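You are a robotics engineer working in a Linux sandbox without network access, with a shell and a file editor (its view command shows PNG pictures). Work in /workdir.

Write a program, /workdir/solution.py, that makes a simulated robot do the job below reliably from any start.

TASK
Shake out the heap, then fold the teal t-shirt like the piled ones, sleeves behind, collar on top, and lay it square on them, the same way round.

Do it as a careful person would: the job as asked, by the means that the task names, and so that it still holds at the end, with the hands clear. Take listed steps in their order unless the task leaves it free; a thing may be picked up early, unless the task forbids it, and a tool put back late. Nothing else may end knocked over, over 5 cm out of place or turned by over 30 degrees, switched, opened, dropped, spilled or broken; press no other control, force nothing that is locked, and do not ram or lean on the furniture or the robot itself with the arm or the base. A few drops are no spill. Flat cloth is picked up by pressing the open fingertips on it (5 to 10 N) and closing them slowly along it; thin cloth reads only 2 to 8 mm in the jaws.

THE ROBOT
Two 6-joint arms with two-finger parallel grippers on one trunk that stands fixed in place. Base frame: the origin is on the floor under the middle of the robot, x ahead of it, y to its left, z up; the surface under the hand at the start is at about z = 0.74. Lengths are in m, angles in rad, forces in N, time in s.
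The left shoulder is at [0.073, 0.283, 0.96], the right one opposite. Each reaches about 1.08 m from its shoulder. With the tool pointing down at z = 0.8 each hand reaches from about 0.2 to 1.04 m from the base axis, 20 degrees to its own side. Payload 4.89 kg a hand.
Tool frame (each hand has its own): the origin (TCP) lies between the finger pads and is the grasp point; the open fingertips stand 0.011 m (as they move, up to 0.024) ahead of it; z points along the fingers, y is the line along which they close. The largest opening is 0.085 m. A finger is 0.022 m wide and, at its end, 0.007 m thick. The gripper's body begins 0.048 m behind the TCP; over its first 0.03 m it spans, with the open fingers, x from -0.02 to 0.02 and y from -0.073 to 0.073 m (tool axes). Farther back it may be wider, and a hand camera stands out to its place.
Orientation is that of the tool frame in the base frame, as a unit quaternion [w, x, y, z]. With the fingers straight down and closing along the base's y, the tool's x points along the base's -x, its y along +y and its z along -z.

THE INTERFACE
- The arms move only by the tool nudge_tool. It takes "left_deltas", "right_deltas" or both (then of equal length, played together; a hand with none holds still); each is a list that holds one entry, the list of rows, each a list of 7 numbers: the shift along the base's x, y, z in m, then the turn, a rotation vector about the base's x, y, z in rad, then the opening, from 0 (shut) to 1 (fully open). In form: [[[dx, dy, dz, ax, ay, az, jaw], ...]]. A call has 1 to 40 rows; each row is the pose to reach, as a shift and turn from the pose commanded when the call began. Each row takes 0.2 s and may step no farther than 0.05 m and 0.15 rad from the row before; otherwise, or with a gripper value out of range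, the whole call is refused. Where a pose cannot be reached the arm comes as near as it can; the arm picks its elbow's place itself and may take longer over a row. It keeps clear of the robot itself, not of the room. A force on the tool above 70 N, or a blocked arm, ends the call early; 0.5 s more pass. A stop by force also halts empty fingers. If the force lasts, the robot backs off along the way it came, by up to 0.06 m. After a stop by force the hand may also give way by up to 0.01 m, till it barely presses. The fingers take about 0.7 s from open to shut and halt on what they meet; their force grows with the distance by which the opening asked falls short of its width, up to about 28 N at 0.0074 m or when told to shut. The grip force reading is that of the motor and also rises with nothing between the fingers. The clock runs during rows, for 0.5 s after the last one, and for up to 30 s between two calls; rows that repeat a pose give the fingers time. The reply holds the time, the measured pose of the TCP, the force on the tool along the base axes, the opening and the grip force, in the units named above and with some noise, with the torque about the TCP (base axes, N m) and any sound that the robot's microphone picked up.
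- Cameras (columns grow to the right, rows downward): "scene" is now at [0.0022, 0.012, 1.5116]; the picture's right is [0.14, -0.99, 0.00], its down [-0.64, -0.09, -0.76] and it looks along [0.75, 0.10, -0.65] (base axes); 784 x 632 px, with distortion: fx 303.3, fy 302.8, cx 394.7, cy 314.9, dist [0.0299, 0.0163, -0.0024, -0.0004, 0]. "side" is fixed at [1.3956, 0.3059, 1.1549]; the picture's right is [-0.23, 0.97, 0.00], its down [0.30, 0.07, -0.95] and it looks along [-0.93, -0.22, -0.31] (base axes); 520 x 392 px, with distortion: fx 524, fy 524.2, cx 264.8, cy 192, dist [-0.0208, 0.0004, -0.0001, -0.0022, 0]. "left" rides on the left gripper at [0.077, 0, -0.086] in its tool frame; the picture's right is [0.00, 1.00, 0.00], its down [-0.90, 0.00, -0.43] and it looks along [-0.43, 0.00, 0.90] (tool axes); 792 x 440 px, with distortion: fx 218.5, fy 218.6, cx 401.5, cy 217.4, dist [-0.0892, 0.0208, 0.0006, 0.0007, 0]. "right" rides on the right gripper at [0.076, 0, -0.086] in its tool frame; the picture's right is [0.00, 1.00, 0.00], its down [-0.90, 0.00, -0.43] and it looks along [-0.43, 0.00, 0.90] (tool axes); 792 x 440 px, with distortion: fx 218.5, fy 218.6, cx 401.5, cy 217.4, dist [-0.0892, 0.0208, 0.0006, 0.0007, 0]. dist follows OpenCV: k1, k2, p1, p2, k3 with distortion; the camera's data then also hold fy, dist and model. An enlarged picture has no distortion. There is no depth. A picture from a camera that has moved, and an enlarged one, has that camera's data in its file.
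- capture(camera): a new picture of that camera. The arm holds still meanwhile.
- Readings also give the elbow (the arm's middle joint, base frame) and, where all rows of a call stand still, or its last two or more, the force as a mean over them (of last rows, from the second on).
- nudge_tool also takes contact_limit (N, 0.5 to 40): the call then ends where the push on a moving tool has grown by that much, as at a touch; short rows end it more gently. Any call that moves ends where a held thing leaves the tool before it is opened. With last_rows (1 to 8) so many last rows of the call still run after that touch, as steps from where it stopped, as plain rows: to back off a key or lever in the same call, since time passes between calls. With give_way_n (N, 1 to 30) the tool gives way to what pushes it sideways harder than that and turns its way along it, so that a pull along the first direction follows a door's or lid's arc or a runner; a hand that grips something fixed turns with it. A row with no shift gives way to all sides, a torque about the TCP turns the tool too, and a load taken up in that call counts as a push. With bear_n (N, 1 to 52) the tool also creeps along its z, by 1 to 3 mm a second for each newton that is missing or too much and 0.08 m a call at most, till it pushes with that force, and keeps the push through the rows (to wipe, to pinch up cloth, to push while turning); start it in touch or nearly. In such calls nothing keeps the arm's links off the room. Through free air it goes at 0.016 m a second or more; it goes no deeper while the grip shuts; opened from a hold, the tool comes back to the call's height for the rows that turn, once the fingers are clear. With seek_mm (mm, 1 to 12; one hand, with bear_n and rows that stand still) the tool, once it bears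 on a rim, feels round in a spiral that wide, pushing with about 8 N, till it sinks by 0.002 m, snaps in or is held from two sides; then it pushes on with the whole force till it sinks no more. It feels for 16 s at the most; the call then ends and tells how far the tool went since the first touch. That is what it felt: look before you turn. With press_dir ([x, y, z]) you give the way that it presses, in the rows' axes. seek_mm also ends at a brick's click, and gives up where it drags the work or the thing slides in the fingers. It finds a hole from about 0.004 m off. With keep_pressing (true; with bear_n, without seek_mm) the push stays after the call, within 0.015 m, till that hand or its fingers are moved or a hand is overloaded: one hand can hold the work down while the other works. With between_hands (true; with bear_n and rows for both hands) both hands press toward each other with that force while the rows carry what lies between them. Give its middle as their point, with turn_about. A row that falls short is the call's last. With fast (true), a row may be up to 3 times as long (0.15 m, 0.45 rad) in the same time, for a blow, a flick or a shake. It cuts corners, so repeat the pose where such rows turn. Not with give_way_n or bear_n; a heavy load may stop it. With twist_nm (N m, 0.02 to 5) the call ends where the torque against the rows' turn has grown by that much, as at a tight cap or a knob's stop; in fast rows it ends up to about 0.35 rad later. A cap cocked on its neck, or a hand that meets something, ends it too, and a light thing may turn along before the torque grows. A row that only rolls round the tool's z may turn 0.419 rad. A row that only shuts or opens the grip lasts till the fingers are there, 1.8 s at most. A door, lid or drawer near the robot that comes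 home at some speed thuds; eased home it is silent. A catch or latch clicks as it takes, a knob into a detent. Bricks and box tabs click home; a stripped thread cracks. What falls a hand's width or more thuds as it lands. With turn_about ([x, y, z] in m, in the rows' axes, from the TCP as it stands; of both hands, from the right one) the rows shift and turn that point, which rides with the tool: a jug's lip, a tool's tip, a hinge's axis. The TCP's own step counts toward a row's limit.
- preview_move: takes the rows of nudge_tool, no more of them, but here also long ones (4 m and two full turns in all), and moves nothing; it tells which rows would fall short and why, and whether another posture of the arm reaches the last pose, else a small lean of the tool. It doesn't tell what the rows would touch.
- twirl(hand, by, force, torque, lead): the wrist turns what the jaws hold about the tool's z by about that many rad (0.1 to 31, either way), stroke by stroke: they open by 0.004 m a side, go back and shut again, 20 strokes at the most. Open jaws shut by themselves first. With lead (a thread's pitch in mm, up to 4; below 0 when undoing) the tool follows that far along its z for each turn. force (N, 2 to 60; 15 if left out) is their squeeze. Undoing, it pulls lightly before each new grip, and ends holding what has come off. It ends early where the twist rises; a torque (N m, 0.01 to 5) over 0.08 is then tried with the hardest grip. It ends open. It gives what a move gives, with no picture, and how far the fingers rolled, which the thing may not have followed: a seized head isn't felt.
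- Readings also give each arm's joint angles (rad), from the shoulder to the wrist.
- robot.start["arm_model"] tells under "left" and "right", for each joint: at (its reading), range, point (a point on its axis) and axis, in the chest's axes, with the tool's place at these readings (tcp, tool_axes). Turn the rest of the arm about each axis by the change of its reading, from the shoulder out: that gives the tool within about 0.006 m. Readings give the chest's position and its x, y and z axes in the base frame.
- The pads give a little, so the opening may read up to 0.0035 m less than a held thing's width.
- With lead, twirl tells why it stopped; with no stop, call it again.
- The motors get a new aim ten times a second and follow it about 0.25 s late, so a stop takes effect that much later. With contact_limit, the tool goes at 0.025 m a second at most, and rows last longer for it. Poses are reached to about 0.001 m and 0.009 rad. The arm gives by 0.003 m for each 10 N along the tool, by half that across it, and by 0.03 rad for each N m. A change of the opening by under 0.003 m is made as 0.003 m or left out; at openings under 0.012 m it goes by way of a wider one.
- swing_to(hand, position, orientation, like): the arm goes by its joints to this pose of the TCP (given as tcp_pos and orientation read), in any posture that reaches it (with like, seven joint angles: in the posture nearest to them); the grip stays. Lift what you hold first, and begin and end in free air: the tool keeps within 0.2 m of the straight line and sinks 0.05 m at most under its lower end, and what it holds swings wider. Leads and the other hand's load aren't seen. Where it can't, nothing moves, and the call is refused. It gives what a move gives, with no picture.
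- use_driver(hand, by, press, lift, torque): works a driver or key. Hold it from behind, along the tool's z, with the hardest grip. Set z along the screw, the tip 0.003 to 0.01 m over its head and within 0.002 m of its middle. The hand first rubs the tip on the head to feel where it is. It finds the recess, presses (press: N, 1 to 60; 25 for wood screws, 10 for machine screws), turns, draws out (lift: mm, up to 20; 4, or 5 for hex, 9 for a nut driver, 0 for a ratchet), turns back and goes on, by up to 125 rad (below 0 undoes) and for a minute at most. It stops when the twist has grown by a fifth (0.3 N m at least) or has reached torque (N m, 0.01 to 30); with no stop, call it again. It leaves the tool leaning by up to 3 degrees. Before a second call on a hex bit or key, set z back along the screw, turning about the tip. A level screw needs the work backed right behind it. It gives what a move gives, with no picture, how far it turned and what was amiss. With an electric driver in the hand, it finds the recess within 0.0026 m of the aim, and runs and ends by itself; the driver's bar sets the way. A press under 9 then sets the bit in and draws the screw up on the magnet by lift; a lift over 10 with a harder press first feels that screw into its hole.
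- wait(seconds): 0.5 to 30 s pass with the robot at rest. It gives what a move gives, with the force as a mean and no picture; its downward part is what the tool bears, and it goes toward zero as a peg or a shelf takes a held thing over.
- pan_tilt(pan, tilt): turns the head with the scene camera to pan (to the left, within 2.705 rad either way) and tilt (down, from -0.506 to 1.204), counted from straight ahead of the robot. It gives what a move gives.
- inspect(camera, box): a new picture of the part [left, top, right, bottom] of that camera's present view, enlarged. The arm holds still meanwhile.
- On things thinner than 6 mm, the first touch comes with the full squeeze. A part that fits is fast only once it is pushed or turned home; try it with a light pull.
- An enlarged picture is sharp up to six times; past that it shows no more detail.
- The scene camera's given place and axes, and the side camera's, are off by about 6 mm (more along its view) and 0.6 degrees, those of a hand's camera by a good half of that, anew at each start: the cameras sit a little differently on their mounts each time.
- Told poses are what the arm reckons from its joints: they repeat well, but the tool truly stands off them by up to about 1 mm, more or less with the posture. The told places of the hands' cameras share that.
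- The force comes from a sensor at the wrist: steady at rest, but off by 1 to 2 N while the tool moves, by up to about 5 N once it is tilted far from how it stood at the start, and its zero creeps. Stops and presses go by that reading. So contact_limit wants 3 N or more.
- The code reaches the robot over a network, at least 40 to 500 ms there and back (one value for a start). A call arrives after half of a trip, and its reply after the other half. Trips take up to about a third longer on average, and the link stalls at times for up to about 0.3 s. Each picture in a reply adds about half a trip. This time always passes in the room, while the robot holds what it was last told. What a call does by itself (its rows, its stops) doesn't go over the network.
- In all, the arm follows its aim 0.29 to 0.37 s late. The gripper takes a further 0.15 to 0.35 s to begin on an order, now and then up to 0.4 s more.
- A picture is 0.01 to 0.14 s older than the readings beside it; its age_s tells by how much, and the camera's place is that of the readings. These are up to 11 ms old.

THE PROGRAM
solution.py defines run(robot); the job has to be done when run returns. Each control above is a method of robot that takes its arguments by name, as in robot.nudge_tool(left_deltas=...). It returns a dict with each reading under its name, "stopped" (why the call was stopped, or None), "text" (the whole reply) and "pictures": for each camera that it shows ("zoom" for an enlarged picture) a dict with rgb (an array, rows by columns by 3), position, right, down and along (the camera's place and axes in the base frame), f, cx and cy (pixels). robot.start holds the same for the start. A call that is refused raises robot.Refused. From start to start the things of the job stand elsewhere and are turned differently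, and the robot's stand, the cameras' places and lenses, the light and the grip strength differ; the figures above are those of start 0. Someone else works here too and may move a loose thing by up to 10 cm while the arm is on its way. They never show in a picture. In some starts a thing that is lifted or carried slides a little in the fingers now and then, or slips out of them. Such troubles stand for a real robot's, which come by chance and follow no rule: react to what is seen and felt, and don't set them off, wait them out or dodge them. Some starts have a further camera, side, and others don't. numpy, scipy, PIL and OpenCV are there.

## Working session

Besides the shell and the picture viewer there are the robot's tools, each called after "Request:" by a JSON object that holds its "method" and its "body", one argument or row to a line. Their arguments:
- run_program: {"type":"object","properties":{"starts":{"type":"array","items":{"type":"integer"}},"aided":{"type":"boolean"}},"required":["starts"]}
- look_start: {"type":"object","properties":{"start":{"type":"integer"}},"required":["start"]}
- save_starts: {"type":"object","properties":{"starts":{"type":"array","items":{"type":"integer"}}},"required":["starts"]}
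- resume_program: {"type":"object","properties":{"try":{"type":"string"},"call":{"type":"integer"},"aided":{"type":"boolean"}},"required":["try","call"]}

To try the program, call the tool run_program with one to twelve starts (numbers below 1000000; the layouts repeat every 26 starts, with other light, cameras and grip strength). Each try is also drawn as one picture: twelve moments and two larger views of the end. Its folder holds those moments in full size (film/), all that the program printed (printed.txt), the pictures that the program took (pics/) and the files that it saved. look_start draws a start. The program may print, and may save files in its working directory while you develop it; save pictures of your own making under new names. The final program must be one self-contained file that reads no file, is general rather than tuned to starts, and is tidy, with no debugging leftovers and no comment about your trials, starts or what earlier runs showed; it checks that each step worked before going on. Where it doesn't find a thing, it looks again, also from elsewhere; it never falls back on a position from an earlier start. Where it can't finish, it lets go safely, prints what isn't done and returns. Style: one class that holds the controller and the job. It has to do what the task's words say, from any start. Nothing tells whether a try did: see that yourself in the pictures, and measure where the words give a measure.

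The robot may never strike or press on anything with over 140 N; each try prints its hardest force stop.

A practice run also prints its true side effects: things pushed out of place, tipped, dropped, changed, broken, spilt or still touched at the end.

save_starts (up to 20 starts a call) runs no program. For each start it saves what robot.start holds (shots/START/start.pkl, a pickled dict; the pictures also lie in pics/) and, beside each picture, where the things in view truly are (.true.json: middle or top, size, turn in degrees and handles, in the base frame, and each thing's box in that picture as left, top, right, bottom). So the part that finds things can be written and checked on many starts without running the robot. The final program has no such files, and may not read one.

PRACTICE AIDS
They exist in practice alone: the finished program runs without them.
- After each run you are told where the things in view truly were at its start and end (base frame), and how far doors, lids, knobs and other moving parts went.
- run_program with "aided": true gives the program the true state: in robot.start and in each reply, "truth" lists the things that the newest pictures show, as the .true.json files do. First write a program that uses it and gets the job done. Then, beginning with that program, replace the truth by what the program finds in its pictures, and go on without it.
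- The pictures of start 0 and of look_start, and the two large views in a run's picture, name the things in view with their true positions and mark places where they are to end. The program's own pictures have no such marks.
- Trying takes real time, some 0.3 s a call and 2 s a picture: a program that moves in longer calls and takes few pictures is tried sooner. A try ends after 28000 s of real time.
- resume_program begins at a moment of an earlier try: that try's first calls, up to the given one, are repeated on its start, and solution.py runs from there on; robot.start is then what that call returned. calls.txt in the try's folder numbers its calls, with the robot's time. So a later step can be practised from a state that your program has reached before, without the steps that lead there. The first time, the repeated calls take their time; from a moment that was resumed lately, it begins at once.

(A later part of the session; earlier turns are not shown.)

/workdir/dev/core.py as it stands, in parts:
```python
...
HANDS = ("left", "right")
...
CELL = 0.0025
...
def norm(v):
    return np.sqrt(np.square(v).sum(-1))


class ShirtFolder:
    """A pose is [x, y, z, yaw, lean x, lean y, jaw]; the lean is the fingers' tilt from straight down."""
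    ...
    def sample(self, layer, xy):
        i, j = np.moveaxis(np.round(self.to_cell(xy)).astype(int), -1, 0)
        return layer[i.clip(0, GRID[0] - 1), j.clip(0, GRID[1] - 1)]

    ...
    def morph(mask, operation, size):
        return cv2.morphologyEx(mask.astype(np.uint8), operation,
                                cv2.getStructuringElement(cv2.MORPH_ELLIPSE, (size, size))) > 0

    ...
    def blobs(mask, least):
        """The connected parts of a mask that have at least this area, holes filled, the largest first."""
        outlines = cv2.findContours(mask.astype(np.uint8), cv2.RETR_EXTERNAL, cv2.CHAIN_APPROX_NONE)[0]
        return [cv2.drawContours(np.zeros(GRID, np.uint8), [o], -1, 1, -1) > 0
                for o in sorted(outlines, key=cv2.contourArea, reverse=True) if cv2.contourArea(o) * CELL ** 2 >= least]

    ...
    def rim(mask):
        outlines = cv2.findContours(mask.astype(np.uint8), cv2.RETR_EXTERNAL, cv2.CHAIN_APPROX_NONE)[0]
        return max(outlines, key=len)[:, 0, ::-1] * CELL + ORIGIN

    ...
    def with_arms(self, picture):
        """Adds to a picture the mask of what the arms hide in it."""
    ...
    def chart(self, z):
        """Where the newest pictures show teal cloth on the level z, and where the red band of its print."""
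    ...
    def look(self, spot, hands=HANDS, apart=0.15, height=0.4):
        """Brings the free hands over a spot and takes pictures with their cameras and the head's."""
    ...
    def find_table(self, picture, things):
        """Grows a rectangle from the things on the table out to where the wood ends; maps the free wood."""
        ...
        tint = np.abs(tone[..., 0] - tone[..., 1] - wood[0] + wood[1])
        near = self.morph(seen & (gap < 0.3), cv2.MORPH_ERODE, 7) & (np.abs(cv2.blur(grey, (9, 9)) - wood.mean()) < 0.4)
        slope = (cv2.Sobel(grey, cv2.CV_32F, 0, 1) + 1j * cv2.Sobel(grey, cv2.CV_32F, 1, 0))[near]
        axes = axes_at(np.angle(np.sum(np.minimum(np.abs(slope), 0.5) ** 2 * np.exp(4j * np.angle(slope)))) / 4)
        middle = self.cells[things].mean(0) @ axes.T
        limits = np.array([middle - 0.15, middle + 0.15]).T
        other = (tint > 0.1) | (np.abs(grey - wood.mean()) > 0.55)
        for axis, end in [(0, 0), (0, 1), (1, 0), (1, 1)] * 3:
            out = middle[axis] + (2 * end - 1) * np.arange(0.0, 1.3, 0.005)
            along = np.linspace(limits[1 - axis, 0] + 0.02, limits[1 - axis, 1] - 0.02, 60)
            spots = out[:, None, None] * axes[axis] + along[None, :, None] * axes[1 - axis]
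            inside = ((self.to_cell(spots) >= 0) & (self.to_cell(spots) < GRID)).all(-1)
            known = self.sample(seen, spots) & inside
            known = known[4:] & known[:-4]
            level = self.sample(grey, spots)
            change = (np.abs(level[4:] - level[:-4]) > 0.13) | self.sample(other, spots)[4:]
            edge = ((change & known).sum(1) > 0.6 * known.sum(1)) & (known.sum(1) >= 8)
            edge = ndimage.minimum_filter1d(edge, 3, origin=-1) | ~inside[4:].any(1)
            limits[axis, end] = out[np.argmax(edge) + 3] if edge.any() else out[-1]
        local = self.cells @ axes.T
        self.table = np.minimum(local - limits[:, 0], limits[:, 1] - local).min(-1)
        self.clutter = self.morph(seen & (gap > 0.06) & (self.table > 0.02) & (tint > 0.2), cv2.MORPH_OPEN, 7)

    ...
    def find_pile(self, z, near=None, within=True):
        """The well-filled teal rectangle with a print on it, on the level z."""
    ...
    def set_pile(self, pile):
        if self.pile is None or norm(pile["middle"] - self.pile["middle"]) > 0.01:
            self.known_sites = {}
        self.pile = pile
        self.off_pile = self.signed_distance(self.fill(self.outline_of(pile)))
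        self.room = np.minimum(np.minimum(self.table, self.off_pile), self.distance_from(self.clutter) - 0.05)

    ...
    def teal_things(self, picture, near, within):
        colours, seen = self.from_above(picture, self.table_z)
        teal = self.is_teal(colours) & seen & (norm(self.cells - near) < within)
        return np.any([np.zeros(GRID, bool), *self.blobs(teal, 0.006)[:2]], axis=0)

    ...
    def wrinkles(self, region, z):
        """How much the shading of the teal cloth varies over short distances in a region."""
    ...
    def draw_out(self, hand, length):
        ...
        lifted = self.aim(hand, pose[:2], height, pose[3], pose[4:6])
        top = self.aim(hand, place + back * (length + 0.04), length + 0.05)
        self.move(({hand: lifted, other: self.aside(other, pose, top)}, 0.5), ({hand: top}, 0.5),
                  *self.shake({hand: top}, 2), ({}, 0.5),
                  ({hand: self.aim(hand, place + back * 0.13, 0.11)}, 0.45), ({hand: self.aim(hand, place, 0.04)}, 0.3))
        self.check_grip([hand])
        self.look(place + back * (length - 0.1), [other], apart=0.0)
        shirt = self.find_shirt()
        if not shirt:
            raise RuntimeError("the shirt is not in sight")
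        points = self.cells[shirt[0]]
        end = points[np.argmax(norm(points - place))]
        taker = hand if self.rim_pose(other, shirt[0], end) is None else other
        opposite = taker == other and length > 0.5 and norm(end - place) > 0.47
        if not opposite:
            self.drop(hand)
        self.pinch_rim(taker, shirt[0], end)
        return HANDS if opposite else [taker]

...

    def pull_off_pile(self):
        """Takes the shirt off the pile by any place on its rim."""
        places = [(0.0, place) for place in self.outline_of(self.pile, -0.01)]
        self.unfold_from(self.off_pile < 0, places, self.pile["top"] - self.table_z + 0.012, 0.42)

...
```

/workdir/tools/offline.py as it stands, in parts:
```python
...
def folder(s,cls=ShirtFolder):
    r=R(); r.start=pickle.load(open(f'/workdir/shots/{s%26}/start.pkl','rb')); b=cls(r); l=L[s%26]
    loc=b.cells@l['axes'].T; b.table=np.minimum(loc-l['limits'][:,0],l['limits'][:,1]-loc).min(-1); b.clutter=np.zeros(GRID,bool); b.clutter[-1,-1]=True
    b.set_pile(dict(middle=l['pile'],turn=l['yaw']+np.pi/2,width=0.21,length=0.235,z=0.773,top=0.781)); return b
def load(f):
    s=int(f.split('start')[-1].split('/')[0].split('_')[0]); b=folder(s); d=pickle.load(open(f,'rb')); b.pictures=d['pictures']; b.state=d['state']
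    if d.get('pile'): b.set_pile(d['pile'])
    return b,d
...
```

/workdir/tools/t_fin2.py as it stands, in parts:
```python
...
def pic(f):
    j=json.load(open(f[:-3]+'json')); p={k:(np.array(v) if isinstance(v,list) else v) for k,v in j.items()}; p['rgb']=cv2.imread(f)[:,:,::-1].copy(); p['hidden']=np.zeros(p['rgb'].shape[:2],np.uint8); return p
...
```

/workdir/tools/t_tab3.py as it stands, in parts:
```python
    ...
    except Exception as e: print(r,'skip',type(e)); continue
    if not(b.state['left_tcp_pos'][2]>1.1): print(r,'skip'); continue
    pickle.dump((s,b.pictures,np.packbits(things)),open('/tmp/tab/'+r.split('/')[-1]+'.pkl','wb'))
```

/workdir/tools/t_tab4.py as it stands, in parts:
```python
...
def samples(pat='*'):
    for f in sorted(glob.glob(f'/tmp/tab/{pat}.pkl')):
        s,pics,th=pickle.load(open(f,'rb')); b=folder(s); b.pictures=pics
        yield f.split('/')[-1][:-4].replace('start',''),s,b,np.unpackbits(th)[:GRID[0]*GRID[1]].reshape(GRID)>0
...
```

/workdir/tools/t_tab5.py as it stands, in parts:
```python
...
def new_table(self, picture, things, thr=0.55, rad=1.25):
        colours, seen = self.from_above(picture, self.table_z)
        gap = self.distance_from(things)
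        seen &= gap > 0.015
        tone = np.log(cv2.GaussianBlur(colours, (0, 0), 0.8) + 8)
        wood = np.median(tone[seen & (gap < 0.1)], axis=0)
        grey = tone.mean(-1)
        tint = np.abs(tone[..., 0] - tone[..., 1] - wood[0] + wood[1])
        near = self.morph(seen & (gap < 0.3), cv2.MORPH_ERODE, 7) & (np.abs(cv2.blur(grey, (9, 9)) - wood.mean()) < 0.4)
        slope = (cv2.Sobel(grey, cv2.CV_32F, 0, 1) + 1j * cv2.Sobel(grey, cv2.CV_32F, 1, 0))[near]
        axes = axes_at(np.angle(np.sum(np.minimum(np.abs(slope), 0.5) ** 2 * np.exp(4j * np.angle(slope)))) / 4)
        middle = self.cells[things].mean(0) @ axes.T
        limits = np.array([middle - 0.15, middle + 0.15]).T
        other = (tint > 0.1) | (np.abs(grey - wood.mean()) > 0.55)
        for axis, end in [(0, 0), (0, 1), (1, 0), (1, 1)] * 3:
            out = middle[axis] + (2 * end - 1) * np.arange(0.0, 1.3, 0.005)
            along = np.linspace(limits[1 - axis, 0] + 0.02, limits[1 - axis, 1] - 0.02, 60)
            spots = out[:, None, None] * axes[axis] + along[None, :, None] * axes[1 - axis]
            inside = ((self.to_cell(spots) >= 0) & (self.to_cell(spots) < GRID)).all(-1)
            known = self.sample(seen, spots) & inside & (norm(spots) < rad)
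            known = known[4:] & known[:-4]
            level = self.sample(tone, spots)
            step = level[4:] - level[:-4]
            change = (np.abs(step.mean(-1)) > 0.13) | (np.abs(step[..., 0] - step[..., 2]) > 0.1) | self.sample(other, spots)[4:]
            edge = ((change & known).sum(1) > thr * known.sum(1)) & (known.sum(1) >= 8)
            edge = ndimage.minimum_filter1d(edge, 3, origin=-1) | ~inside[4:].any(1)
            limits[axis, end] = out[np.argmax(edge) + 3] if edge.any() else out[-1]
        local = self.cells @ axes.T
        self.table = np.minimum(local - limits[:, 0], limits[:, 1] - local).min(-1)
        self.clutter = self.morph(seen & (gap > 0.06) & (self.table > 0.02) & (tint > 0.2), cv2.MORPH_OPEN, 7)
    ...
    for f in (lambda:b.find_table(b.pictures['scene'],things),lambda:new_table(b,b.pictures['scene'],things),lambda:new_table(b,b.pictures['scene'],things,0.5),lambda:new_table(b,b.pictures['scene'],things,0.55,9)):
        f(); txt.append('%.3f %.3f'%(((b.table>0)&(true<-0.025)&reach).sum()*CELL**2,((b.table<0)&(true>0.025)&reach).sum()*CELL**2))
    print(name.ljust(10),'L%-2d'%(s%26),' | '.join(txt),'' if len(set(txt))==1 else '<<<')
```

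```bash
cd /workdir; for r in runs/013*2600* runs/014*1031* runs/015*1145* runs/015*1161*; do echo $r; tail -n 2 $r/printed.txt | cut -c1-200; done; grep -n "def folder" -A22 tools/*.py | head -50; sed -n 345,397p dev/core.py
```

```text
runs/013_start2600
Not done: the t-shirt does not lie folded on the pile (stopped in row 17 (right hand): the held thing left the tool; the commanded pose is now the measured one).
runs/014_start1031
Not done: the t-shirt does not lie folded on the pile (the time is up).
runs/015_start1145
The t-shirt is shaken out, folded and lies on the pile.
runs/015_start1161
The t-shirt is shaken out, folded and lies on the pile.
tools/offline.py:7:def folder(s,cls=ShirtFolder):
tools/offline.py-8-    r=R(); r.start=pickle.load(open(f'/workdir/shots/{s%26}/start.pkl','rb')); b=cls(r); l=L[s%26]
tools/offline.py-9-    loc=b.cells@l['axes'].T; b.table=np.minimum(loc-l['limits'][:,0],l['limits'][:,1]-loc).min(-1); b.clutter=np.zeros(GRID,bool); b.clutter[-1,-1]=True
tools/offline.py-10-    b.set_pile(dict(middle=l['pile'],turn=l['yaw']+np.pi/2,width=0.21,length=0.235,z=0.773,top=0.781)); return b
tools/offline.py-11-def load(f):
tools/offline.py-12-    s=int(f.split('start')[-1].split('/')[0].split('_')[0]); b=folder(s); d=pickle.load(open(f,'rb')); b.pictures=d['pictures']; b.state=d['state']
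tools/offline.py-13-    if d.get('pile'): b.set_pile(d['pile'])
tools/offline.py-14-    return b,d
tools/offline.py-15-def mosaic(b,z):
tools/offline.py-16-    im=np.zeros((*GRID,3),np.uint8); best=np.full(GRID,9.)
tools/offline.py-17-    for c,p in b.pictures.items():
tools/offline.py-18-        col,seen=b.from_above(p,z); d=norm(b.cells-p['position'][:2])+(c=='scene'); take=seen&(d<best); im[take]=col[take].clip(0,255); best[take]=d[take]
tools/offline.py-19-    return (255*(im/255.)**0.8).astype(np.uint8)
tools/offline.py-20-def draw(b,z,mask=None,motif=None,pts=(),lines=(),truth=None,centre=None,half=0.36,scale=1.0,label=''):
tools/offline.py-21-    im=mosaic(b,z)
tools/offline.py-22-    if centre is None: centre=b.cells[mask].mean(0) if mask is not None else b.pile['middle'] if b.pile else np.array([0.65,0])
tools/offline.py-23-    n=int(2*half/CELL*scale); c=b.to_cell(centre)
tools/offline.py-24-    M=np.array([[-scale,0,n/2+scale*c[1]],[0,-scale,n/2+scale*c[0]]]); im=cv2.warpAffine(im,M,(n,n),flags=cv2.INTER_CUBIC)
tools/offline.py-25-    px=lambda p:np.round(b.to_cell(np.array(p))[...,::-1]@M[:,:2].T+M[:,2]).astype(np.int32)
tools/offline.py-26-    for m,col in((mask,(255,255,0)),(motif,(255,0,255))):
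tools/offline.py-27-        if m is not None:
tools/offline.py-28-            for o in cv2.findContours(m.astype(np.uint8),cv2.RETR_LIST,cv2.CHAIN_APPROX_NONE)[0]: cv2.polylines(im,[px(o[:,0,::-1]*CELL+ORIGIN)],True,col,1)
tools/offline.py-29-    for l in lines: cv2.polylines(im,[px(l)],True,(255,60,60),1)
    def photo(self, camera):
        return self.with_arms(self.call("capture", camera=camera)["pictures"][camera])

    def with_arms(self, picture):
        """Adds to a picture the mask of what the arms hide in it."""
        hidden = np.zeros(picture["rgb"].shape[:2], np.uint8)
        cos, sin = heading(np.linspace(0, 2 * np.pi, 12, endpoint=False))[..., None]
        balls = np.vstack([self.balls(h, self.pose(h)) for h in HANDS])
        sight = balls[:, :3] - picture["position"]
        a = np.cross(sight, [0.3, 0.5, 0.8])
        b = np.cross(sight, a)
        rings = cos * (a / (norm(a)[:, None] + 1e-9))[:, None] + sin * (b / (norm(b)[:, None] + 1e-9))[:, None]
        spots = np.stack(self.project(picture, balls[:, None, :3] + 1.15 * balls[:, None, 3:] * rings), -1)
        for link, distance in zip(spots.reshape(-1, 8, 12, 3), norm(sight).reshape(-1, 8)):
            for k in range(7 if distance.min() > 0.03 else 0):
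                outline = link[k:k + 2].reshape(-1, 3)
                outline = outline[outline[:, 2] > 0.006, :2].clip(-3000, 3000).astype(np.int32)
                if len(outline) > 2:
                    cv2.fillConvexPoly(hidden, cv2.convexHull(outline), 1)
        return dict(picture, hidden=cv2.dilate(hidden, np.ones((7, 7), np.uint8)))

    def from_above(self, picture, z):
        """The picture laid on the level z: its colours in the map's cells, and which cells it shows."""
        nodes = self.cells[::4, ::4] + 1.5 * CELL
        fields = self.project(picture, np.dstack([nodes, np.full(nodes.shape[:2], z)]))
        u, v, depth = (cv2.resize(f.astype(np.float32), GRID[::-1]) for f in fields)
        colours = cv2.remap(picture["rgb"], u, v, cv2.INTER_LINEAR)
        hidden = cv2.remap(picture["hidden"], u, v, cv2.INTER_NEAREST, borderValue=1)
        return cv2.GaussianBlur(colours.astype(np.float32), (0, 0), 0.7), (hidden == 0) & (depth > 0.02)

    @staticmethod
    def is_teal(colours):
        r, g, b = np.moveaxis(colours + 1, -1, 0)
        return (g > 1.12 * r + 1) & (b > 0.85 * r + 1) & (g > 0.97 * b)

    def chart(self, z):
        """Where the newest pictures show teal cloth on the level z, and where the red band of its print."""
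        shown, bare, teal, red = (np.zeros(GRID, bool) for _ in range(4))
        for camera, picture in self.pictures.items():
            colours, seen = self.from_above(picture, z)
            if camera == "scene":
                seen &= ~shown
            cloth = seen & self.is_teal(colours)
            lit = seen & ~cloth & (colours[..., 0] > 35)
            near = lit & (self.distance_from(self.morph(cloth, cv2.MORPH_OPEN, 7)) < 0.1)
            if near.sum() > 200:
                redness = colours[..., 0] / (colours[..., 1] + 1)
                red |= near & (redness > 1.17 * np.median(redness[near]))
            bare |= lit
            teal |= cloth
            shown |= seen
        return self.morph(self.morph(teal & ~bare, cv2.MORPH_OPEN, 3), cv2.MORPH_CLOSE, 3), red
```

```bash
cd /workdir/tools; cat > t_tab7.py <<'E'
from t_tab5 import *
import pickle
for r in ['013_start2600','014_start1031','015_start1145','015_start1161']:
    s=int(r.split('start')[1]); st=pickle.load(open(f'/workdir/shots/{s}/start.pkl','rb')); st0=pickle.load(open(f'/workdir/shots/{s%26}/start.pkl','rb'))
    print(r,[np.round(np.array(st[h+'_tcp_pos'])-st0[h+'_tcp_pos'],3) for h in HANDS])
    q=R(); q.start=st; c=ShirtFolder(q); first=c.with_arms(pic(sorted(glob.glob(f'/workdir/runs/{r}/pics/*_scene.png'))[1]))
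    th=c.teal_things(first,(0,0),1.3)
    for name,s,b,things in samples(r.replace('start','*')):
        th|=b.teal_things(b.pictures['scene'],c.cells[th].mean(0),0.45)
        true=folder(s).table; reach=norm(b.cells)<1.1; new_table(b,b.pictures['scene'],th,0.55,9)
        print('  things at',[np.round(c.cells[m].mean(0),2) for m in c.blobs(th,0.004)],'%.3f %.3f'%(((b.table>0)&(true<-0.025)&reach).sum()*CELL**2,((b.table<0)&(true>0.025)&reach).sum()*CELL**2))
E
python3 t_tab7.py
```

```text
013_start2600 [array([-0.076, -0.085,  0.085]), array([ 0.131, -0.038, -0.058])]
  things at [array([ 0.68, -0.19]), array([0.88, 0.13])] 0.000 0.000
014_start1031 [array([0.076, 0.185, 0.011]), array([-0.123,  0.121,  0.031])]
  things at [array([0.9 , 0.17]), array([0.6 , 0.13])] 0.000 0.000
015_start1145 [array([ 0.116,  0.11 , -0.053]), array([ 0.057, -0.014, -0.02 ])]
  things at [array([0.84, 0.02]), array([ 0.53, -0.09])] 0.000 0.000
015_start1161 [array([ 0.094,  0.157, -0.063]), array([-0.137,  0.068,  0.063])]
  things at [array([0.6 , 0.12]), array([0.9 , 0.17])] 0.000 0.000
```

```bash
cd /workdir/tools; cat > t_tab8.py <<'E'
from t_tab5 import *
for name,s,b,things in samples():
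    if name in('013_2600','014_1031','015_1145','015_1161'): continue
    true=folder(s).table; reach=norm(b.cells)<1.1; txt=[]
    for thr in (0.4,0.45,0.5,0.55,0.6,0.65,0.7,0.75):
        new_table(b,b.pictures['scene'],things,thr,9); f,l=((b.table>0)&(true<-0.025)&reach).sum()*CELL**2,((b.table<0)&(true>0.025)&reach).sum()*CELL**2
        txt.append('F%.2f'%f if f>0.01 and l<0.01 else 'L%.2f'%l if l>0.01 else '  .  ')
    if set(txt)!={'  .  '}: print(name.ljust(10),'L%-2d'%(s%26),' '.join(txt),[np.round(b.cells[m].mean(0),2) for m in b.blobs(things,0.004)])
E
time python3 t_tab8.py
```

```text
012_257    L23   .     .     .     .     .     .     .   F0.69 [array([ 0.42, -0.22]), array([ 0.72, -0.42])]
012_57     L5    .     .     .     .   F0.01 F0.01 F0.02 F0.02 [array([0.43, 0.13]), array([0.6 , 0.44])]
013_1323   L23   .     .     .     .   F0.02 F0.03 L0.03 F0.69 [array([ 0.44, -0.23]), array([ 0.75, -0.43])]
013_9365   L5    .     .     .     .     .   F0.02 F0.02 F0.02 [array([0.42, 0.15]), array([0.61, 0.47])]
014_1060   L20 L0.55 L0.55 L0.55   .     .     .     .     .   [array([0.67, 0.85]), array([ 0.59, -0.35])]
014_1115   L23   .     .     .     .     .     .   L0.03 F0.85 [array([ 0.43, -0.23]), array([ 0.74, -0.43])]
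014_889    L5    .     .     .     .   F0.01 F0.01 F0.01 F0.01 [array([0.44, 0.13]), array([0.61, 0.45])]
015_1167   L23   .     .     .     .     .     .     .   F0.81 [array([ 0.44, -0.22]), array([ 0.74, -0.42])]
015_1169   L25 L0.24   .     .     .     .     .     .     .   [array([0.77, 0.76]), array([ 0.6 , -0.41]), array([ 0.77, -0.08])]
016_7849   L23   .     .     .     .     .     .     .   L0.02 [array([ 0.43, -0.23]), array([ 0.74, -0.44])]
016_7961   L5    .     .     .     .     .   F0.80 F0.80 F0.80 [array([0.43, 0.14]), array([0.6 , 0.45])]
016_8072   L12   .     .   L0.79   .     .     .     .     .   [array([ 0.55, -0.28]), array([0.7 , 0.02])]
022_10579  L23   .     .     .     .     .     .   F0.80 F0.80 [array([ 0.44, -0.22]), array([ 0.75, -0.42])]
real	1m38.687s
user	1m36.675s
sys	0m3.233s
```

```bash
cd /workdir/tools; python3 - <<'E'
s=open('t_tab5.py').read()
s=s.replace("""        middle = self.cells[things].mean(0) @ axes.T
        limits = np.array([middle - 0.15, middle + 0.15]).T
""","""        covered = np.percentile(self.cells[things] @ axes.T, [10, 90], axis=0).T
        limits = covered + (-0.06, 0.06)
""").replace("out = middle[axis] +","out = covered[axis, end] +")
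open('t_tab9.py','w').write(s)
E
sed -i "s/from t_tab5/from t_tab9/; s/'015_1161')/'015_1161','014_1060','015_1169')/; s/(0.4,0.45/(0.35,0.4,0.45/; s/,0.7,0.75)/,0.7)/" t_tab8.py; time python3 t_tab8.py
```

```text
012_57     L5    .     .     .     .     .   F0.02 F0.02 F0.02 [array([0.43, 0.13]), array([0.6 , 0.44])]
013_1323   L23   .     .     .     .     .     .     .   L0.03 [array([ 0.44, -0.23]), array([ 0.75, -0.43])]
013_9365   L5    .     .     .     .     .     .     .   F0.02 [array([0.42, 0.15]), array([0.61, 0.47])]
014_1115   L23   .     .     .     .     .     .     .   F0.67 [array([ 0.43, -0.23]), array([ 0.74, -0.43])]
014_889    L5    .     .     .     .     .   F0.01 F0.01 F0.01 [array([0.44, 0.13]), array([0.61, 0.45])]
016_7849   L23   .     .     .     .     .     .     .   L0.03 [array([ 0.43, -0.23]), array([ 0.74, -0.44])]
016_7961   L5    .     .     .     .     .     .     .   F0.82 [array([0.43, 0.14]), array([0.6 , 0.45])]
022_10579  L23   .     .     .     .     .     .     .   F0.67 [array([ 0.44, -0.22]), array([ 0.75, -0.42])]
real	1m29.845s
user	1m28.174s
sys	0m2.958s
```

```bash
cd /workdir; sed -n 1,60p dev/core.py; sed -n 93,116p dev/core.py; sed -n 406,437p dev/core.py; sed -n 717,754p dev/core.py; grep -n "self.stage" dev/core.py
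```

```text
"""Shakes out a heaped t-shirt, folds it like the piled ones and lays it on them."""

import re
from contextlib import suppress
from itertools import combinations, islice

import cv2
import numpy as np
from scipy import ndimage, optimize
from scipy.spatial.distance import cdist
from scipy.spatial.transform import Rotation

HANDS = ("left", "right")
OTHER = {"left": "right", "right": "left"}
SIDE = {"left": 1, "right": -1}
UP = np.array([0.0, 0.0, 1.0])
DOWN = Rotation.from_quat([0, 1, 0, 0])

# The map of the table: size of a cell, place of the first cell, number of cells along x and y.
CELL = 0.0025
ORIGIN = np.array([0.1, -1.1])
GRID = (540, 900)

# The flat t-shirt, from the middle of its neck: x to the side, y toward the collar.
SLEEVE = np.array([0.272, -0.108])
HEM = np.array([0.172, -0.45])
HALF_OUTLINE = np.array([(0, 0), (0.04, 0.002), (0.055, 0.012), (0.072, -0.003), (0.15, -0.032), SLEEVE,
                         (0.222, -0.19), (0.175, -0.175), HEM, (0, HEM[1])])
OUTLINE = np.vstack([HALF_OUTLINE, HALF_OUTLINE[-2:0:-1] * [-1, 1]])
BODY = OUTLINE.clip([-HEM[0], -1], [HEM[0], 1])
PRINT = np.array([0.0, -0.165])
MIDDLE = np.array([0.0, -0.2])

SPLAY = 0.38  # how far two hands that work close together lean apart
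CORNER_JAW = 0.35  # narrow enough to pinch up only the top layer
FOLD_JAW = 0.6  # wide enough to pinch up all layers
FIRM = 0.00095  # cloth that reads thinner in the jaws is caught by too little
FLING = 0.29  # the stroke that swings the hanging shirt ahead
SWING = ((-0.24, 0), (-0.12, 0.03), (0, -0.05), (0, 0))  # the strokes, ahead and up, that do so with the halved one

# Where the shirt is held and folded, from its middle line or its collar.
SLEEVE_ROOTS = (0.18, 0.15, 0.21)
HEM_GRIP = HEM + [-0.016, 0.016]
STRIP_WIDTHS = np.array([0.186, 0.2])  # at the shoulders and at the hem; the shoulders spread when the strip hangs
HALF_STRIP = STRIP_WIDTHS.mean() / 2
FOLD_GRIPS = np.array([(0.099, -0.03), (0.1, -0.435)])
HALF_SPANS = (0.052, 0.058, 0.065, 0.074)  # wider only if the arms need it, for the shoulders then spread more
TOP_HALF = 0.255

# Laying the shirt over its far side.
ROLL = 0.003  # cloth that the roll of the fold takes up
OVERRUN = 0.04  # how far the hands go past that fold
SLANT = 0.02  # how much farther at one end than at the other, as the sleeve lands first
PULL = 0.01  # the last pull, which takes out the slack

PILE_RIM = np.array([0.013, 0.008])  # the rounded edges of a folded shirt beyond its flat top, ends and sides
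TIME_ALLOWED = 1400.0
TIME_TO_REFOLD = 350.0


    def __init__(self, robot):
        self.robot = robot
        self.state = robot.start
        self.table_z = 0.74
        self.jaw = {h: 1.0 for h in HANDS}
        self.arms = {h: self.read_arm(h) for h in HANDS}
        self.cells = np.stack(np.meshgrid(*map(np.arange, GRID), indexing="ij"), -1) * CELL + ORIGIN
        self.pattern = self.signed_distance(self.fill(OUTLINE + self.cells[GRID[0] // 2, GRID[1] // 2]))
        self.pictures = {}
        self.troubles = (RuntimeError, ValueError, IndexError, robot.Refused)
        self.chance = np.random.default_rng(0)
        self.pile = None
        self.known_sites = {}
        self.stage = "heap"
        self.crease = None
        self.grabs = 0
        self.restarts = 0
        self.spreads = 0
        self.strips = 0
        self.too_wide = 0.0
        self.packets = 0

    # ------------------------------------------------------------------ the arms

    def lookout(self, hand, spot, height):
        """A pose from which the hand's camera looks down on a spot."""
        base = self.arms[hand]["base"][:2]
        spot = base + unit(spot - base) * max(norm(spot - base), 0.36)
        for back in np.arange(0, 1.0, 0.02):
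            xy = spot + unit(base - spot) * back
            lean = unit(spot - xy) * min(0.7, 0.8 * np.arctan2(back, height))
            pose = np.array([*xy, self.table_z + height, self.bearing(hand, xy), *lean, 1.0])
            if self.spare(hand, pose) > 0.01:
                break
        return pose

    def aside(self, hand, *poses):
        """A pose for an idle hand that keeps it clear of these poses of the other one."""
        for turn in np.arange(-0.2, 1.3, 0.15):
            pose = self.lookout(hand, self.arms[hand]["base"][:2] + 0.55 * heading(SIDE[hand] * turn), 0.4)
            if min(self.clearance({hand: pose, OTHER[hand]: p}) for p in poses) > 0.12:
                break
        return pose

    def look(self, spot, hands=HANDS, apart=0.15, height=0.4):
        """Brings the free hands over a spot and takes pictures with their cameras and the head's."""
        side = across(unit(spot))
        for more in np.arange(0, 0.5, 0.03):
            poses = {h: self.lookout(h, spot + side * SIDE[h] * (apart + more), height) for h in hands}
            if self.clearance(poses) > 0.05:
                break
        self.move(*self.transit(poses))
        self.pictures = {camera: self.photo(camera) for camera in (*hands, "scene")}

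    # ----------------------------------------------------------- table and pile

    def wrinkles(self, region, z):
        """How much the shading of the teal cloth varies over short distances in a region."""
        ripples = []
        for hand in HANDS:
            colours, seen = self.from_above(self.pictures[hand], z)
            cloth = self.morph(seen & self.is_teal(colours), cv2.MORPH_ERODE, 5)
            layers = np.dstack([np.log(colours[..., 1] + 5) * cloth, cloth])
            fine, coarse = (cv2.GaussianBlur(layers, (0, 0), blur)[self.morph(cloth, cv2.MORPH_ERODE, 3) & region] for blur in (0.8, 4))
            ripples += list(fine[:, 0] / fine[:, 1] - coarse[:, 0] / coarse[:, 1])
        return np.std(ripples) if ripples else np.inf

    def on_pile(self, strip):
        """How the shirt lies on the pile; None if it does not lie there with its print up.

        Along and across the pile: the shift of its middle, and how far it juts over each of the two edges.
        """
        pile, axes = self.pile, axes_at(self.pile["turn"])
        self.look(pile["middle"], apart=0.13, height=0.3)
        stacks = [b for b in self.blobs(self.morph(self.chart(pile["top"] + 0.008)[0], cv2.MORPH_OPEN, 5), 0.01)
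                  if (b & (self.off_pile < 0)).any()]
        if not stacks:
            return None
        motif = self.print_in(self.morph(self.hull(stacks[0]), cv2.MORPH_ERODE, 5), *self.chart(pile["top"] + 0.02))
        if motif.sum() * CELL ** 2 < 0.004:
            return None
        rim, body = ((p - pile["middle"]) @ axes.T for p in (self.rim(stacks[0]), self.cells[stacks[0]]))
        ends = np.array([rim.max(0), -rim.min(0)])
        low, high = np.percentile(body, [2, 98], axis=0)
        marks = (self.cells[motif] - pile["middle"]) @ axes.T
        mark = marks.mean(0)
        neck = 3 * marks[marks[:, 0] > mark[0] + 0.025, 1].mean() - 2 * mark[1]
        return dict(shift=mark + [strip["collar"] - TOP_HALF / 2, -strip["offset"]],
                    jut=ends - np.array([pile["length"], pile["width"]]) / 2 - PILE_RIM,
                    sticking_out=(ends - np.array([high, -low]) - 0.02 * (high - low)).max(),
                    aside=np.array([mark[1], neck]) - (low[1] + high[1]) / 2, neck=np.array([mark[0] + strip["collar"], neck]),
                    wrinkles=self.wrinkles((self.off_pile < -0.025) & ((self.cells - pile["middle"]) @ axes[0] > -0.02), pile["top"] + 0.02))

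    # ------------------------------------------------------------------ pinching
106:        self.stage = "heap"
1066:        self.stage, self.spreads, self.crease = "open", 0, None
1075:        self.stage, self.spreads = "open", self.spreads + 1
1245:        self.stage, self.spreads = "strip", 0
1315:        self.stage = "spoilt"
1355:        if self.stage == "heap" and self.grabs < 3:
1357:        strip = self.stage in ("strip", "spoilt") and self.as_strip(mask, motif)
1359:            if self.stage == "strip" and self.is_neat(strip):
1364:            if self.stage == "strip":
```

```bash
cd /workdir; cat tools/all4.sh; sed -n 1,60p tools/t_fin2.py; cat tools/true_more.py; ls runs | tail -14
```

```text
S="${@:-1 5 6 11 17 23}"
(OUT=a python3 synth.py $S; FLIP=1 OUT=b python3 synth.py $S) | grep -v "^The t-shirt" > /tmp/s1.txt 2>&1 &
(BACK=1 OUT=c python3 synth.py $S; BACK=1 FLIP=1 OUT=d python3 synth.py $S) | grep -v "^The t-shirt" > /tmp/s2.txt 2>&1; wait; cat /tmp/s1.txt /tmp/s2.txt
python3 -c "
import cv2,numpy as np; cv2.imwrite('../view/a.png',np.vstack([cv2.imread(f'../view/{n}.png') for n in 'abcd']))"
from offline import *
import json
# t_fin2.py RUN : last hand-camera views of each try, in the axes of the true pile at the end
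TRUE={10402:(.472,-.212,-97),10437:(.56,.055,-131),10456:(.616,-.156,-91),10487:(.692,-.493,-102),10511:(.544,-.252,-85),10540:(.663,-.155,-95),10579:(.425,-.207,-177),10595:(.511,-.201,-96),10624:(.57,-.201,-84),10640:(.53,.075,-132),10681:(.567,-.266,-82),10711:(.548,-.393,-88)}
exec(open('true_more.py').read()) if os.path.exists('true_more.py') else None
def pic(f):
    j=json.load(open(f[:-3]+'json')); p={k:(np.array(v) if isinstance(v,list) else v) for k,v in j.items()}; p['rgb']=cv2.imread(f)[:,:,::-1].copy(); p['hidden']=np.zeros(p['rgb'].shape[:2],np.uint8); return p
if __name__=='__main__':
  ims=[]
  for r in sorted(glob.glob(f'/workdir/runs/{sys.argv[1]}_start*')):
    s=int(r.split('start')[1]); b=folder(s); x,y,a=TRUE[s]; c=np.array([x,y]); turn=np.radians(a+90); A=axes_at(turn)
    b.pictures={h:pic(sorted(glob.glob(r+f'/pics/*_{h}.png'))[-1]) for h in HANDS}
    m=b.blobs(b.morph(b.chart(0.787)[0],cv2.MORPH_OPEN,5)&(norm(b.cells-c)<0.25),0.01)[0]; rim=(b.rim(m)-c)@A.T; body=(b.cells[m]-c)@A.T
    e=np.array([rim.max(0),-rim.min(0)]); lo,hi=np.percentile(body,[2,98],axis=0); mm=lambda a:np.round(np.array(a)*1000).astype(int).tolist()
    print(s,'over edges (collar,left),(fold,right)',mm(e-[.122,.1075]),'size-pile',mm(e.sum(0)-[.244,.215]),'sticking',mm((e-np.array([hi,-lo])-0.02*(hi-lo)).max()))
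    im=draw(b,0.79,lines=[c+np.array([[1,1],[1,-1],[-1,-1],[-1,1]])*[.122,.1075]@A],centre=c,half=0.18,scale=3.0)
    n=im.shape[0]; im=cv2.warpAffine(im,cv2.getRotationMatrix2D((n/2,n/2),-np.degrees(turn),1),(n,n)); cv2.putText(im,str(s),(3,n-5),0,.6,(255,255,0),2); ims.append(im)
  sheet([ims[i:i+4] for i in range(0,len(ims),4)])
020_start7961
021_start7961
022_start10402
022_start10437
022_start10456
022_start10487
022_start10511
022_start10540
022_start10579
022_start10595
022_start10624
022_start10640
022_start10681
022_start10711cat: tools/true_more.py: No such file or directory
```

```bash
cd /workdir; python3 - <<'E'
s=open('dev/core.py').read()
def rep(a,b):
    global s
    assert s.count(a)==1,a
    s=s.replace(a,b)
rep("""        middle = self.cells[things].mean(0) @ axes.T
        limits = np.array([middle - 0.15, middle + 0.15]).T
""","""        covered = np.percentile(self.cells[things] @ axes.T, [10, 90], axis=0).T
        limits = covered + (-0.06, 0.06)
""")
rep("out = middle[axis] + (2 * end - 1)","out = covered[axis, end] + (2 * end - 1)")
rep("""            level = self.sample(grey, spots)
            change = (np.abs(level[4:] - level[:-4]) > 0.13) | self.sample(other, spots)[4:]
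            edge = ((change & known).sum(1) > 0.6 * known.sum(1)) & (known.sum(1) >= 8)
""","""            levels = self.sample(tone, spots)
            step = levels[4:] - levels[:-4]
            change = (np.abs(step.mean(-1)) > 0.13) | (np.abs(step[..., 0] - step[..., 2]) > 0.1) | self.sample(other, spots)[4:]
            edge = ((change & known).sum(1) > 0.5 * known.sum(1)) & (known.sum(1) >= 8)
""")
rep("""    def pull_off_pile(self):
        \"\"\"Takes the shirt off the pile by any place on its rim.\"\"\"
""","""    def pile_is_bare(self):
        \"\"\"Whether no shirt was laid on the pile yet and none has fallen on it.\"\"\"
        if self.packets or self.stage == "spoilt":
            return False
        self.look(self.pile["middle"], apart=0.13, height=0.3)
        return self.wrinkles(self.off_pile < -0.025, self.pile["top"]) < 0.056

    def pull_off_pile(self):
        \"\"\"Takes the shirt off the pile by any place on its rim.\"\"\"
""")
rep("""        if not shirt:
            return self.pull_off_pile()
""","""        if not shirt:
            if self.pile_is_bare():
                raise RuntimeError("the t-shirt is not in sight")
            return self.pull_off_pile()
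""")
open('dev/core.py','w').write(s)
E
cd tools; cat > t_bare.py <<'E'
from t_fin2 import *
for r in sorted(glob.glob('/workdir/runs/022_start*')):
    s=int(r.split('start')[1]); b=folder(s)
    b.pictures={h:pic(sorted(glob.glob(r+f'/pics/*_{h}.png'))[2]) for h in HANDS}
    p=b.find_pile(0.772)
    if not p: print(s,'none'); continue
    b.set_pile(dict(p,top=0.781)); w=b.wrinkles(b.off_pile<-0.025,0.781)
    b.pictures={h:pic(sorted(glob.glob(r+f'/pics/*_{h}.png'))[1]) for h in HANDS}
    print(s,'bare %.3f'%w,'heap %.3f'%b.wrinkles(b.morph(b.chart(0.76)[0],cv2.MORPH_OPEN,9)&(b.off_pile>0.04)&(b.table>0),0.76))
E
python3 t_bare.py; head -6 offline.py
cat > t_tab10.py <<'E'
from t_tab4 import *
rng=np.random.default_rng(int(sys.argv[1])); bad=0; n=0
for name,s,b,things in samples():
    if name in('013_2600','014_1031','015_1145','015_1161','014_1060','015_1169'): continue
    true=folder(s).table; reach=norm(b.cells)<1.1; p0=b.pictures['scene']
    for k in range(3):
        im=p0['rgb'].astype(np.float32)
        if k: im=cv2.GaussianBlur(im,(0,0),rng.uniform(0.1,0.9))*rng.uniform(0.7,1.2)*rng.uniform(0.93,1.07,3)+rng.normal(0,rng.uniform(0,4),im.shape)
        b.find_table(dict(p0,rgb=im.clip(0,255).astype(np.uint8)),things); f,l=((b.table>0)&(true<-0.025)&reach).sum()*CELL**2,((b.table<0)&(true>0.025)&reach).sum()*CELL**2; n+=1
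        if max(f,l)>0.01: print(name,s%26,k,'false %.3f lost %.3f'%(f,l)); bad+=1
print(bad,'of',n)
E
python3 t_tab10.py 1 > /tmp/o1.txt & python3 t_tab10.py 2 > /tmp/o2.txt; wait; cat /tmp/o1.txt /tmp/o2.txt
```

```text
10402 bare 0.024 heap 0.140
10437 bare 0.019 heap 0.154
10456 bare 0.022 heap 0.138
10487 bare 0.019 heap 0.157
10511 bare 0.023 heap 0.149
10540 bare 0.021 heap 0.134
10579 bare 0.022 heap 0.159
10595 bare 0.019 heap 0.164
10624 bare 0.020 heap 0.133
10640 bare 0.018 heap 0.140
10681 bare 0.027 heap 0.155
10711 bare 0.022 heap 0.147
import sys,pickle,glob,time,os; sys.path.insert(0,'/workdir/dev')
from core import *
np.set_printoptions(precision=3,suppress=True,linewidth=200,legacy='1.25')
L=pickle.load(open('/workdir/dev/layouts.pkl','rb'))
class R:
    class Refused(Exception): pass
0 of 198
014_1115 23 1 false 0.022 lost 0.000
1 of 198
```

```bash
cd /workdir/tools; (timeout 200 python3 synth.py 0 8 17 > /tmp/s1.txt 2>&1 &  timeout 200 python3 mock.py 3 > /tmp/s2.txt 2>&1; wait); tail -n 8 /tmp/s1.txt /tmp/s2.txt; cd ..; python3 -m pyflakes dev/core.py 2>/dev/null; python3 -c "import ast;ast.parse(open('dev/core.py').read())" && cp dev/core.py solution.py && cp dev/core.py dev/core_023.py; diff dev/core_022.py solution.py
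```

```text
==> /tmp/s1.txt <==
The t-shirt is shaken out, folded and lies on the pile.
0 92 cpu3 diag sh(38,-70) FOLD(20,-60) lay0.113/0.080
The t-shirt is shaken out, folded and lies on the pile.
8 93 cpu4 diag sh(38,-30) FOLD(60,-30) lay0.112/0.026
The t-shirt is shaken out, folded and lies on the pile.
17 118 cpu4 diag RESTART diag sh(-38,-60) FOLD(30,-20) lay0.108/0.035
(198, 945, 3)

==> /tmp/s2.txt <==
Not done: the t-shirt does not lie folded on the pile (the time is up).
450,451c450,451
<         middle = self.cells[things].mean(0) @ axes.T
<         limits = np.array([middle - 0.15, middle + 0.15]).T
---
>         covered = np.percentile(self.cells[things] @ axes.T, [10, 90], axis=0).T
>         limits = covered + (-0.06, 0.06)
454c454
<             out = middle[axis] + (2 * end - 1) * np.arange(0.0, 1.3, 0.005)
---
>             out = covered[axis, end] + (2 * end - 1) * np.arange(0.0, 1.3, 0.005)
460,462c460,463
<             level = self.sample(grey, spots)
<             change = (np.abs(level[4:] - level[:-4]) > 0.13) | self.sample(other, spots)[4:]
<             edge = ((change & known).sum(1) > 0.6 * known.sum(1)) & (known.sum(1) >= 8)
---
>             levels = self.sample(tone, spots)
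>             step = levels[4:] - levels[:-4]
>             change = (np.abs(step.mean(-1)) > 0.13) | (np.abs(step[..., 0] - step[..., 2]) > 0.1) | self.sample(other, spots)[4:]
>             edge = ((change & known).sum(1) > 0.5 * known.sum(1)) & (known.sum(1) >= 8)
1341a1343,1349
>     def pile_is_bare(self):
>         """Whether no shirt was laid on the pile yet and none has fallen on it."""
>         if self.packets or self.stage == "spoilt":
>             return False
>         self.look(self.pile["middle"], apart=0.13, height=0.3)
>         return self.wrinkles(self.off_pile < -0.025, self.pile["top"]) < 0.056
> 
1352a1361,1362
>             if self.pile_is_bare():
>                 raise RuntimeError("the t-shirt is not in sight")
```

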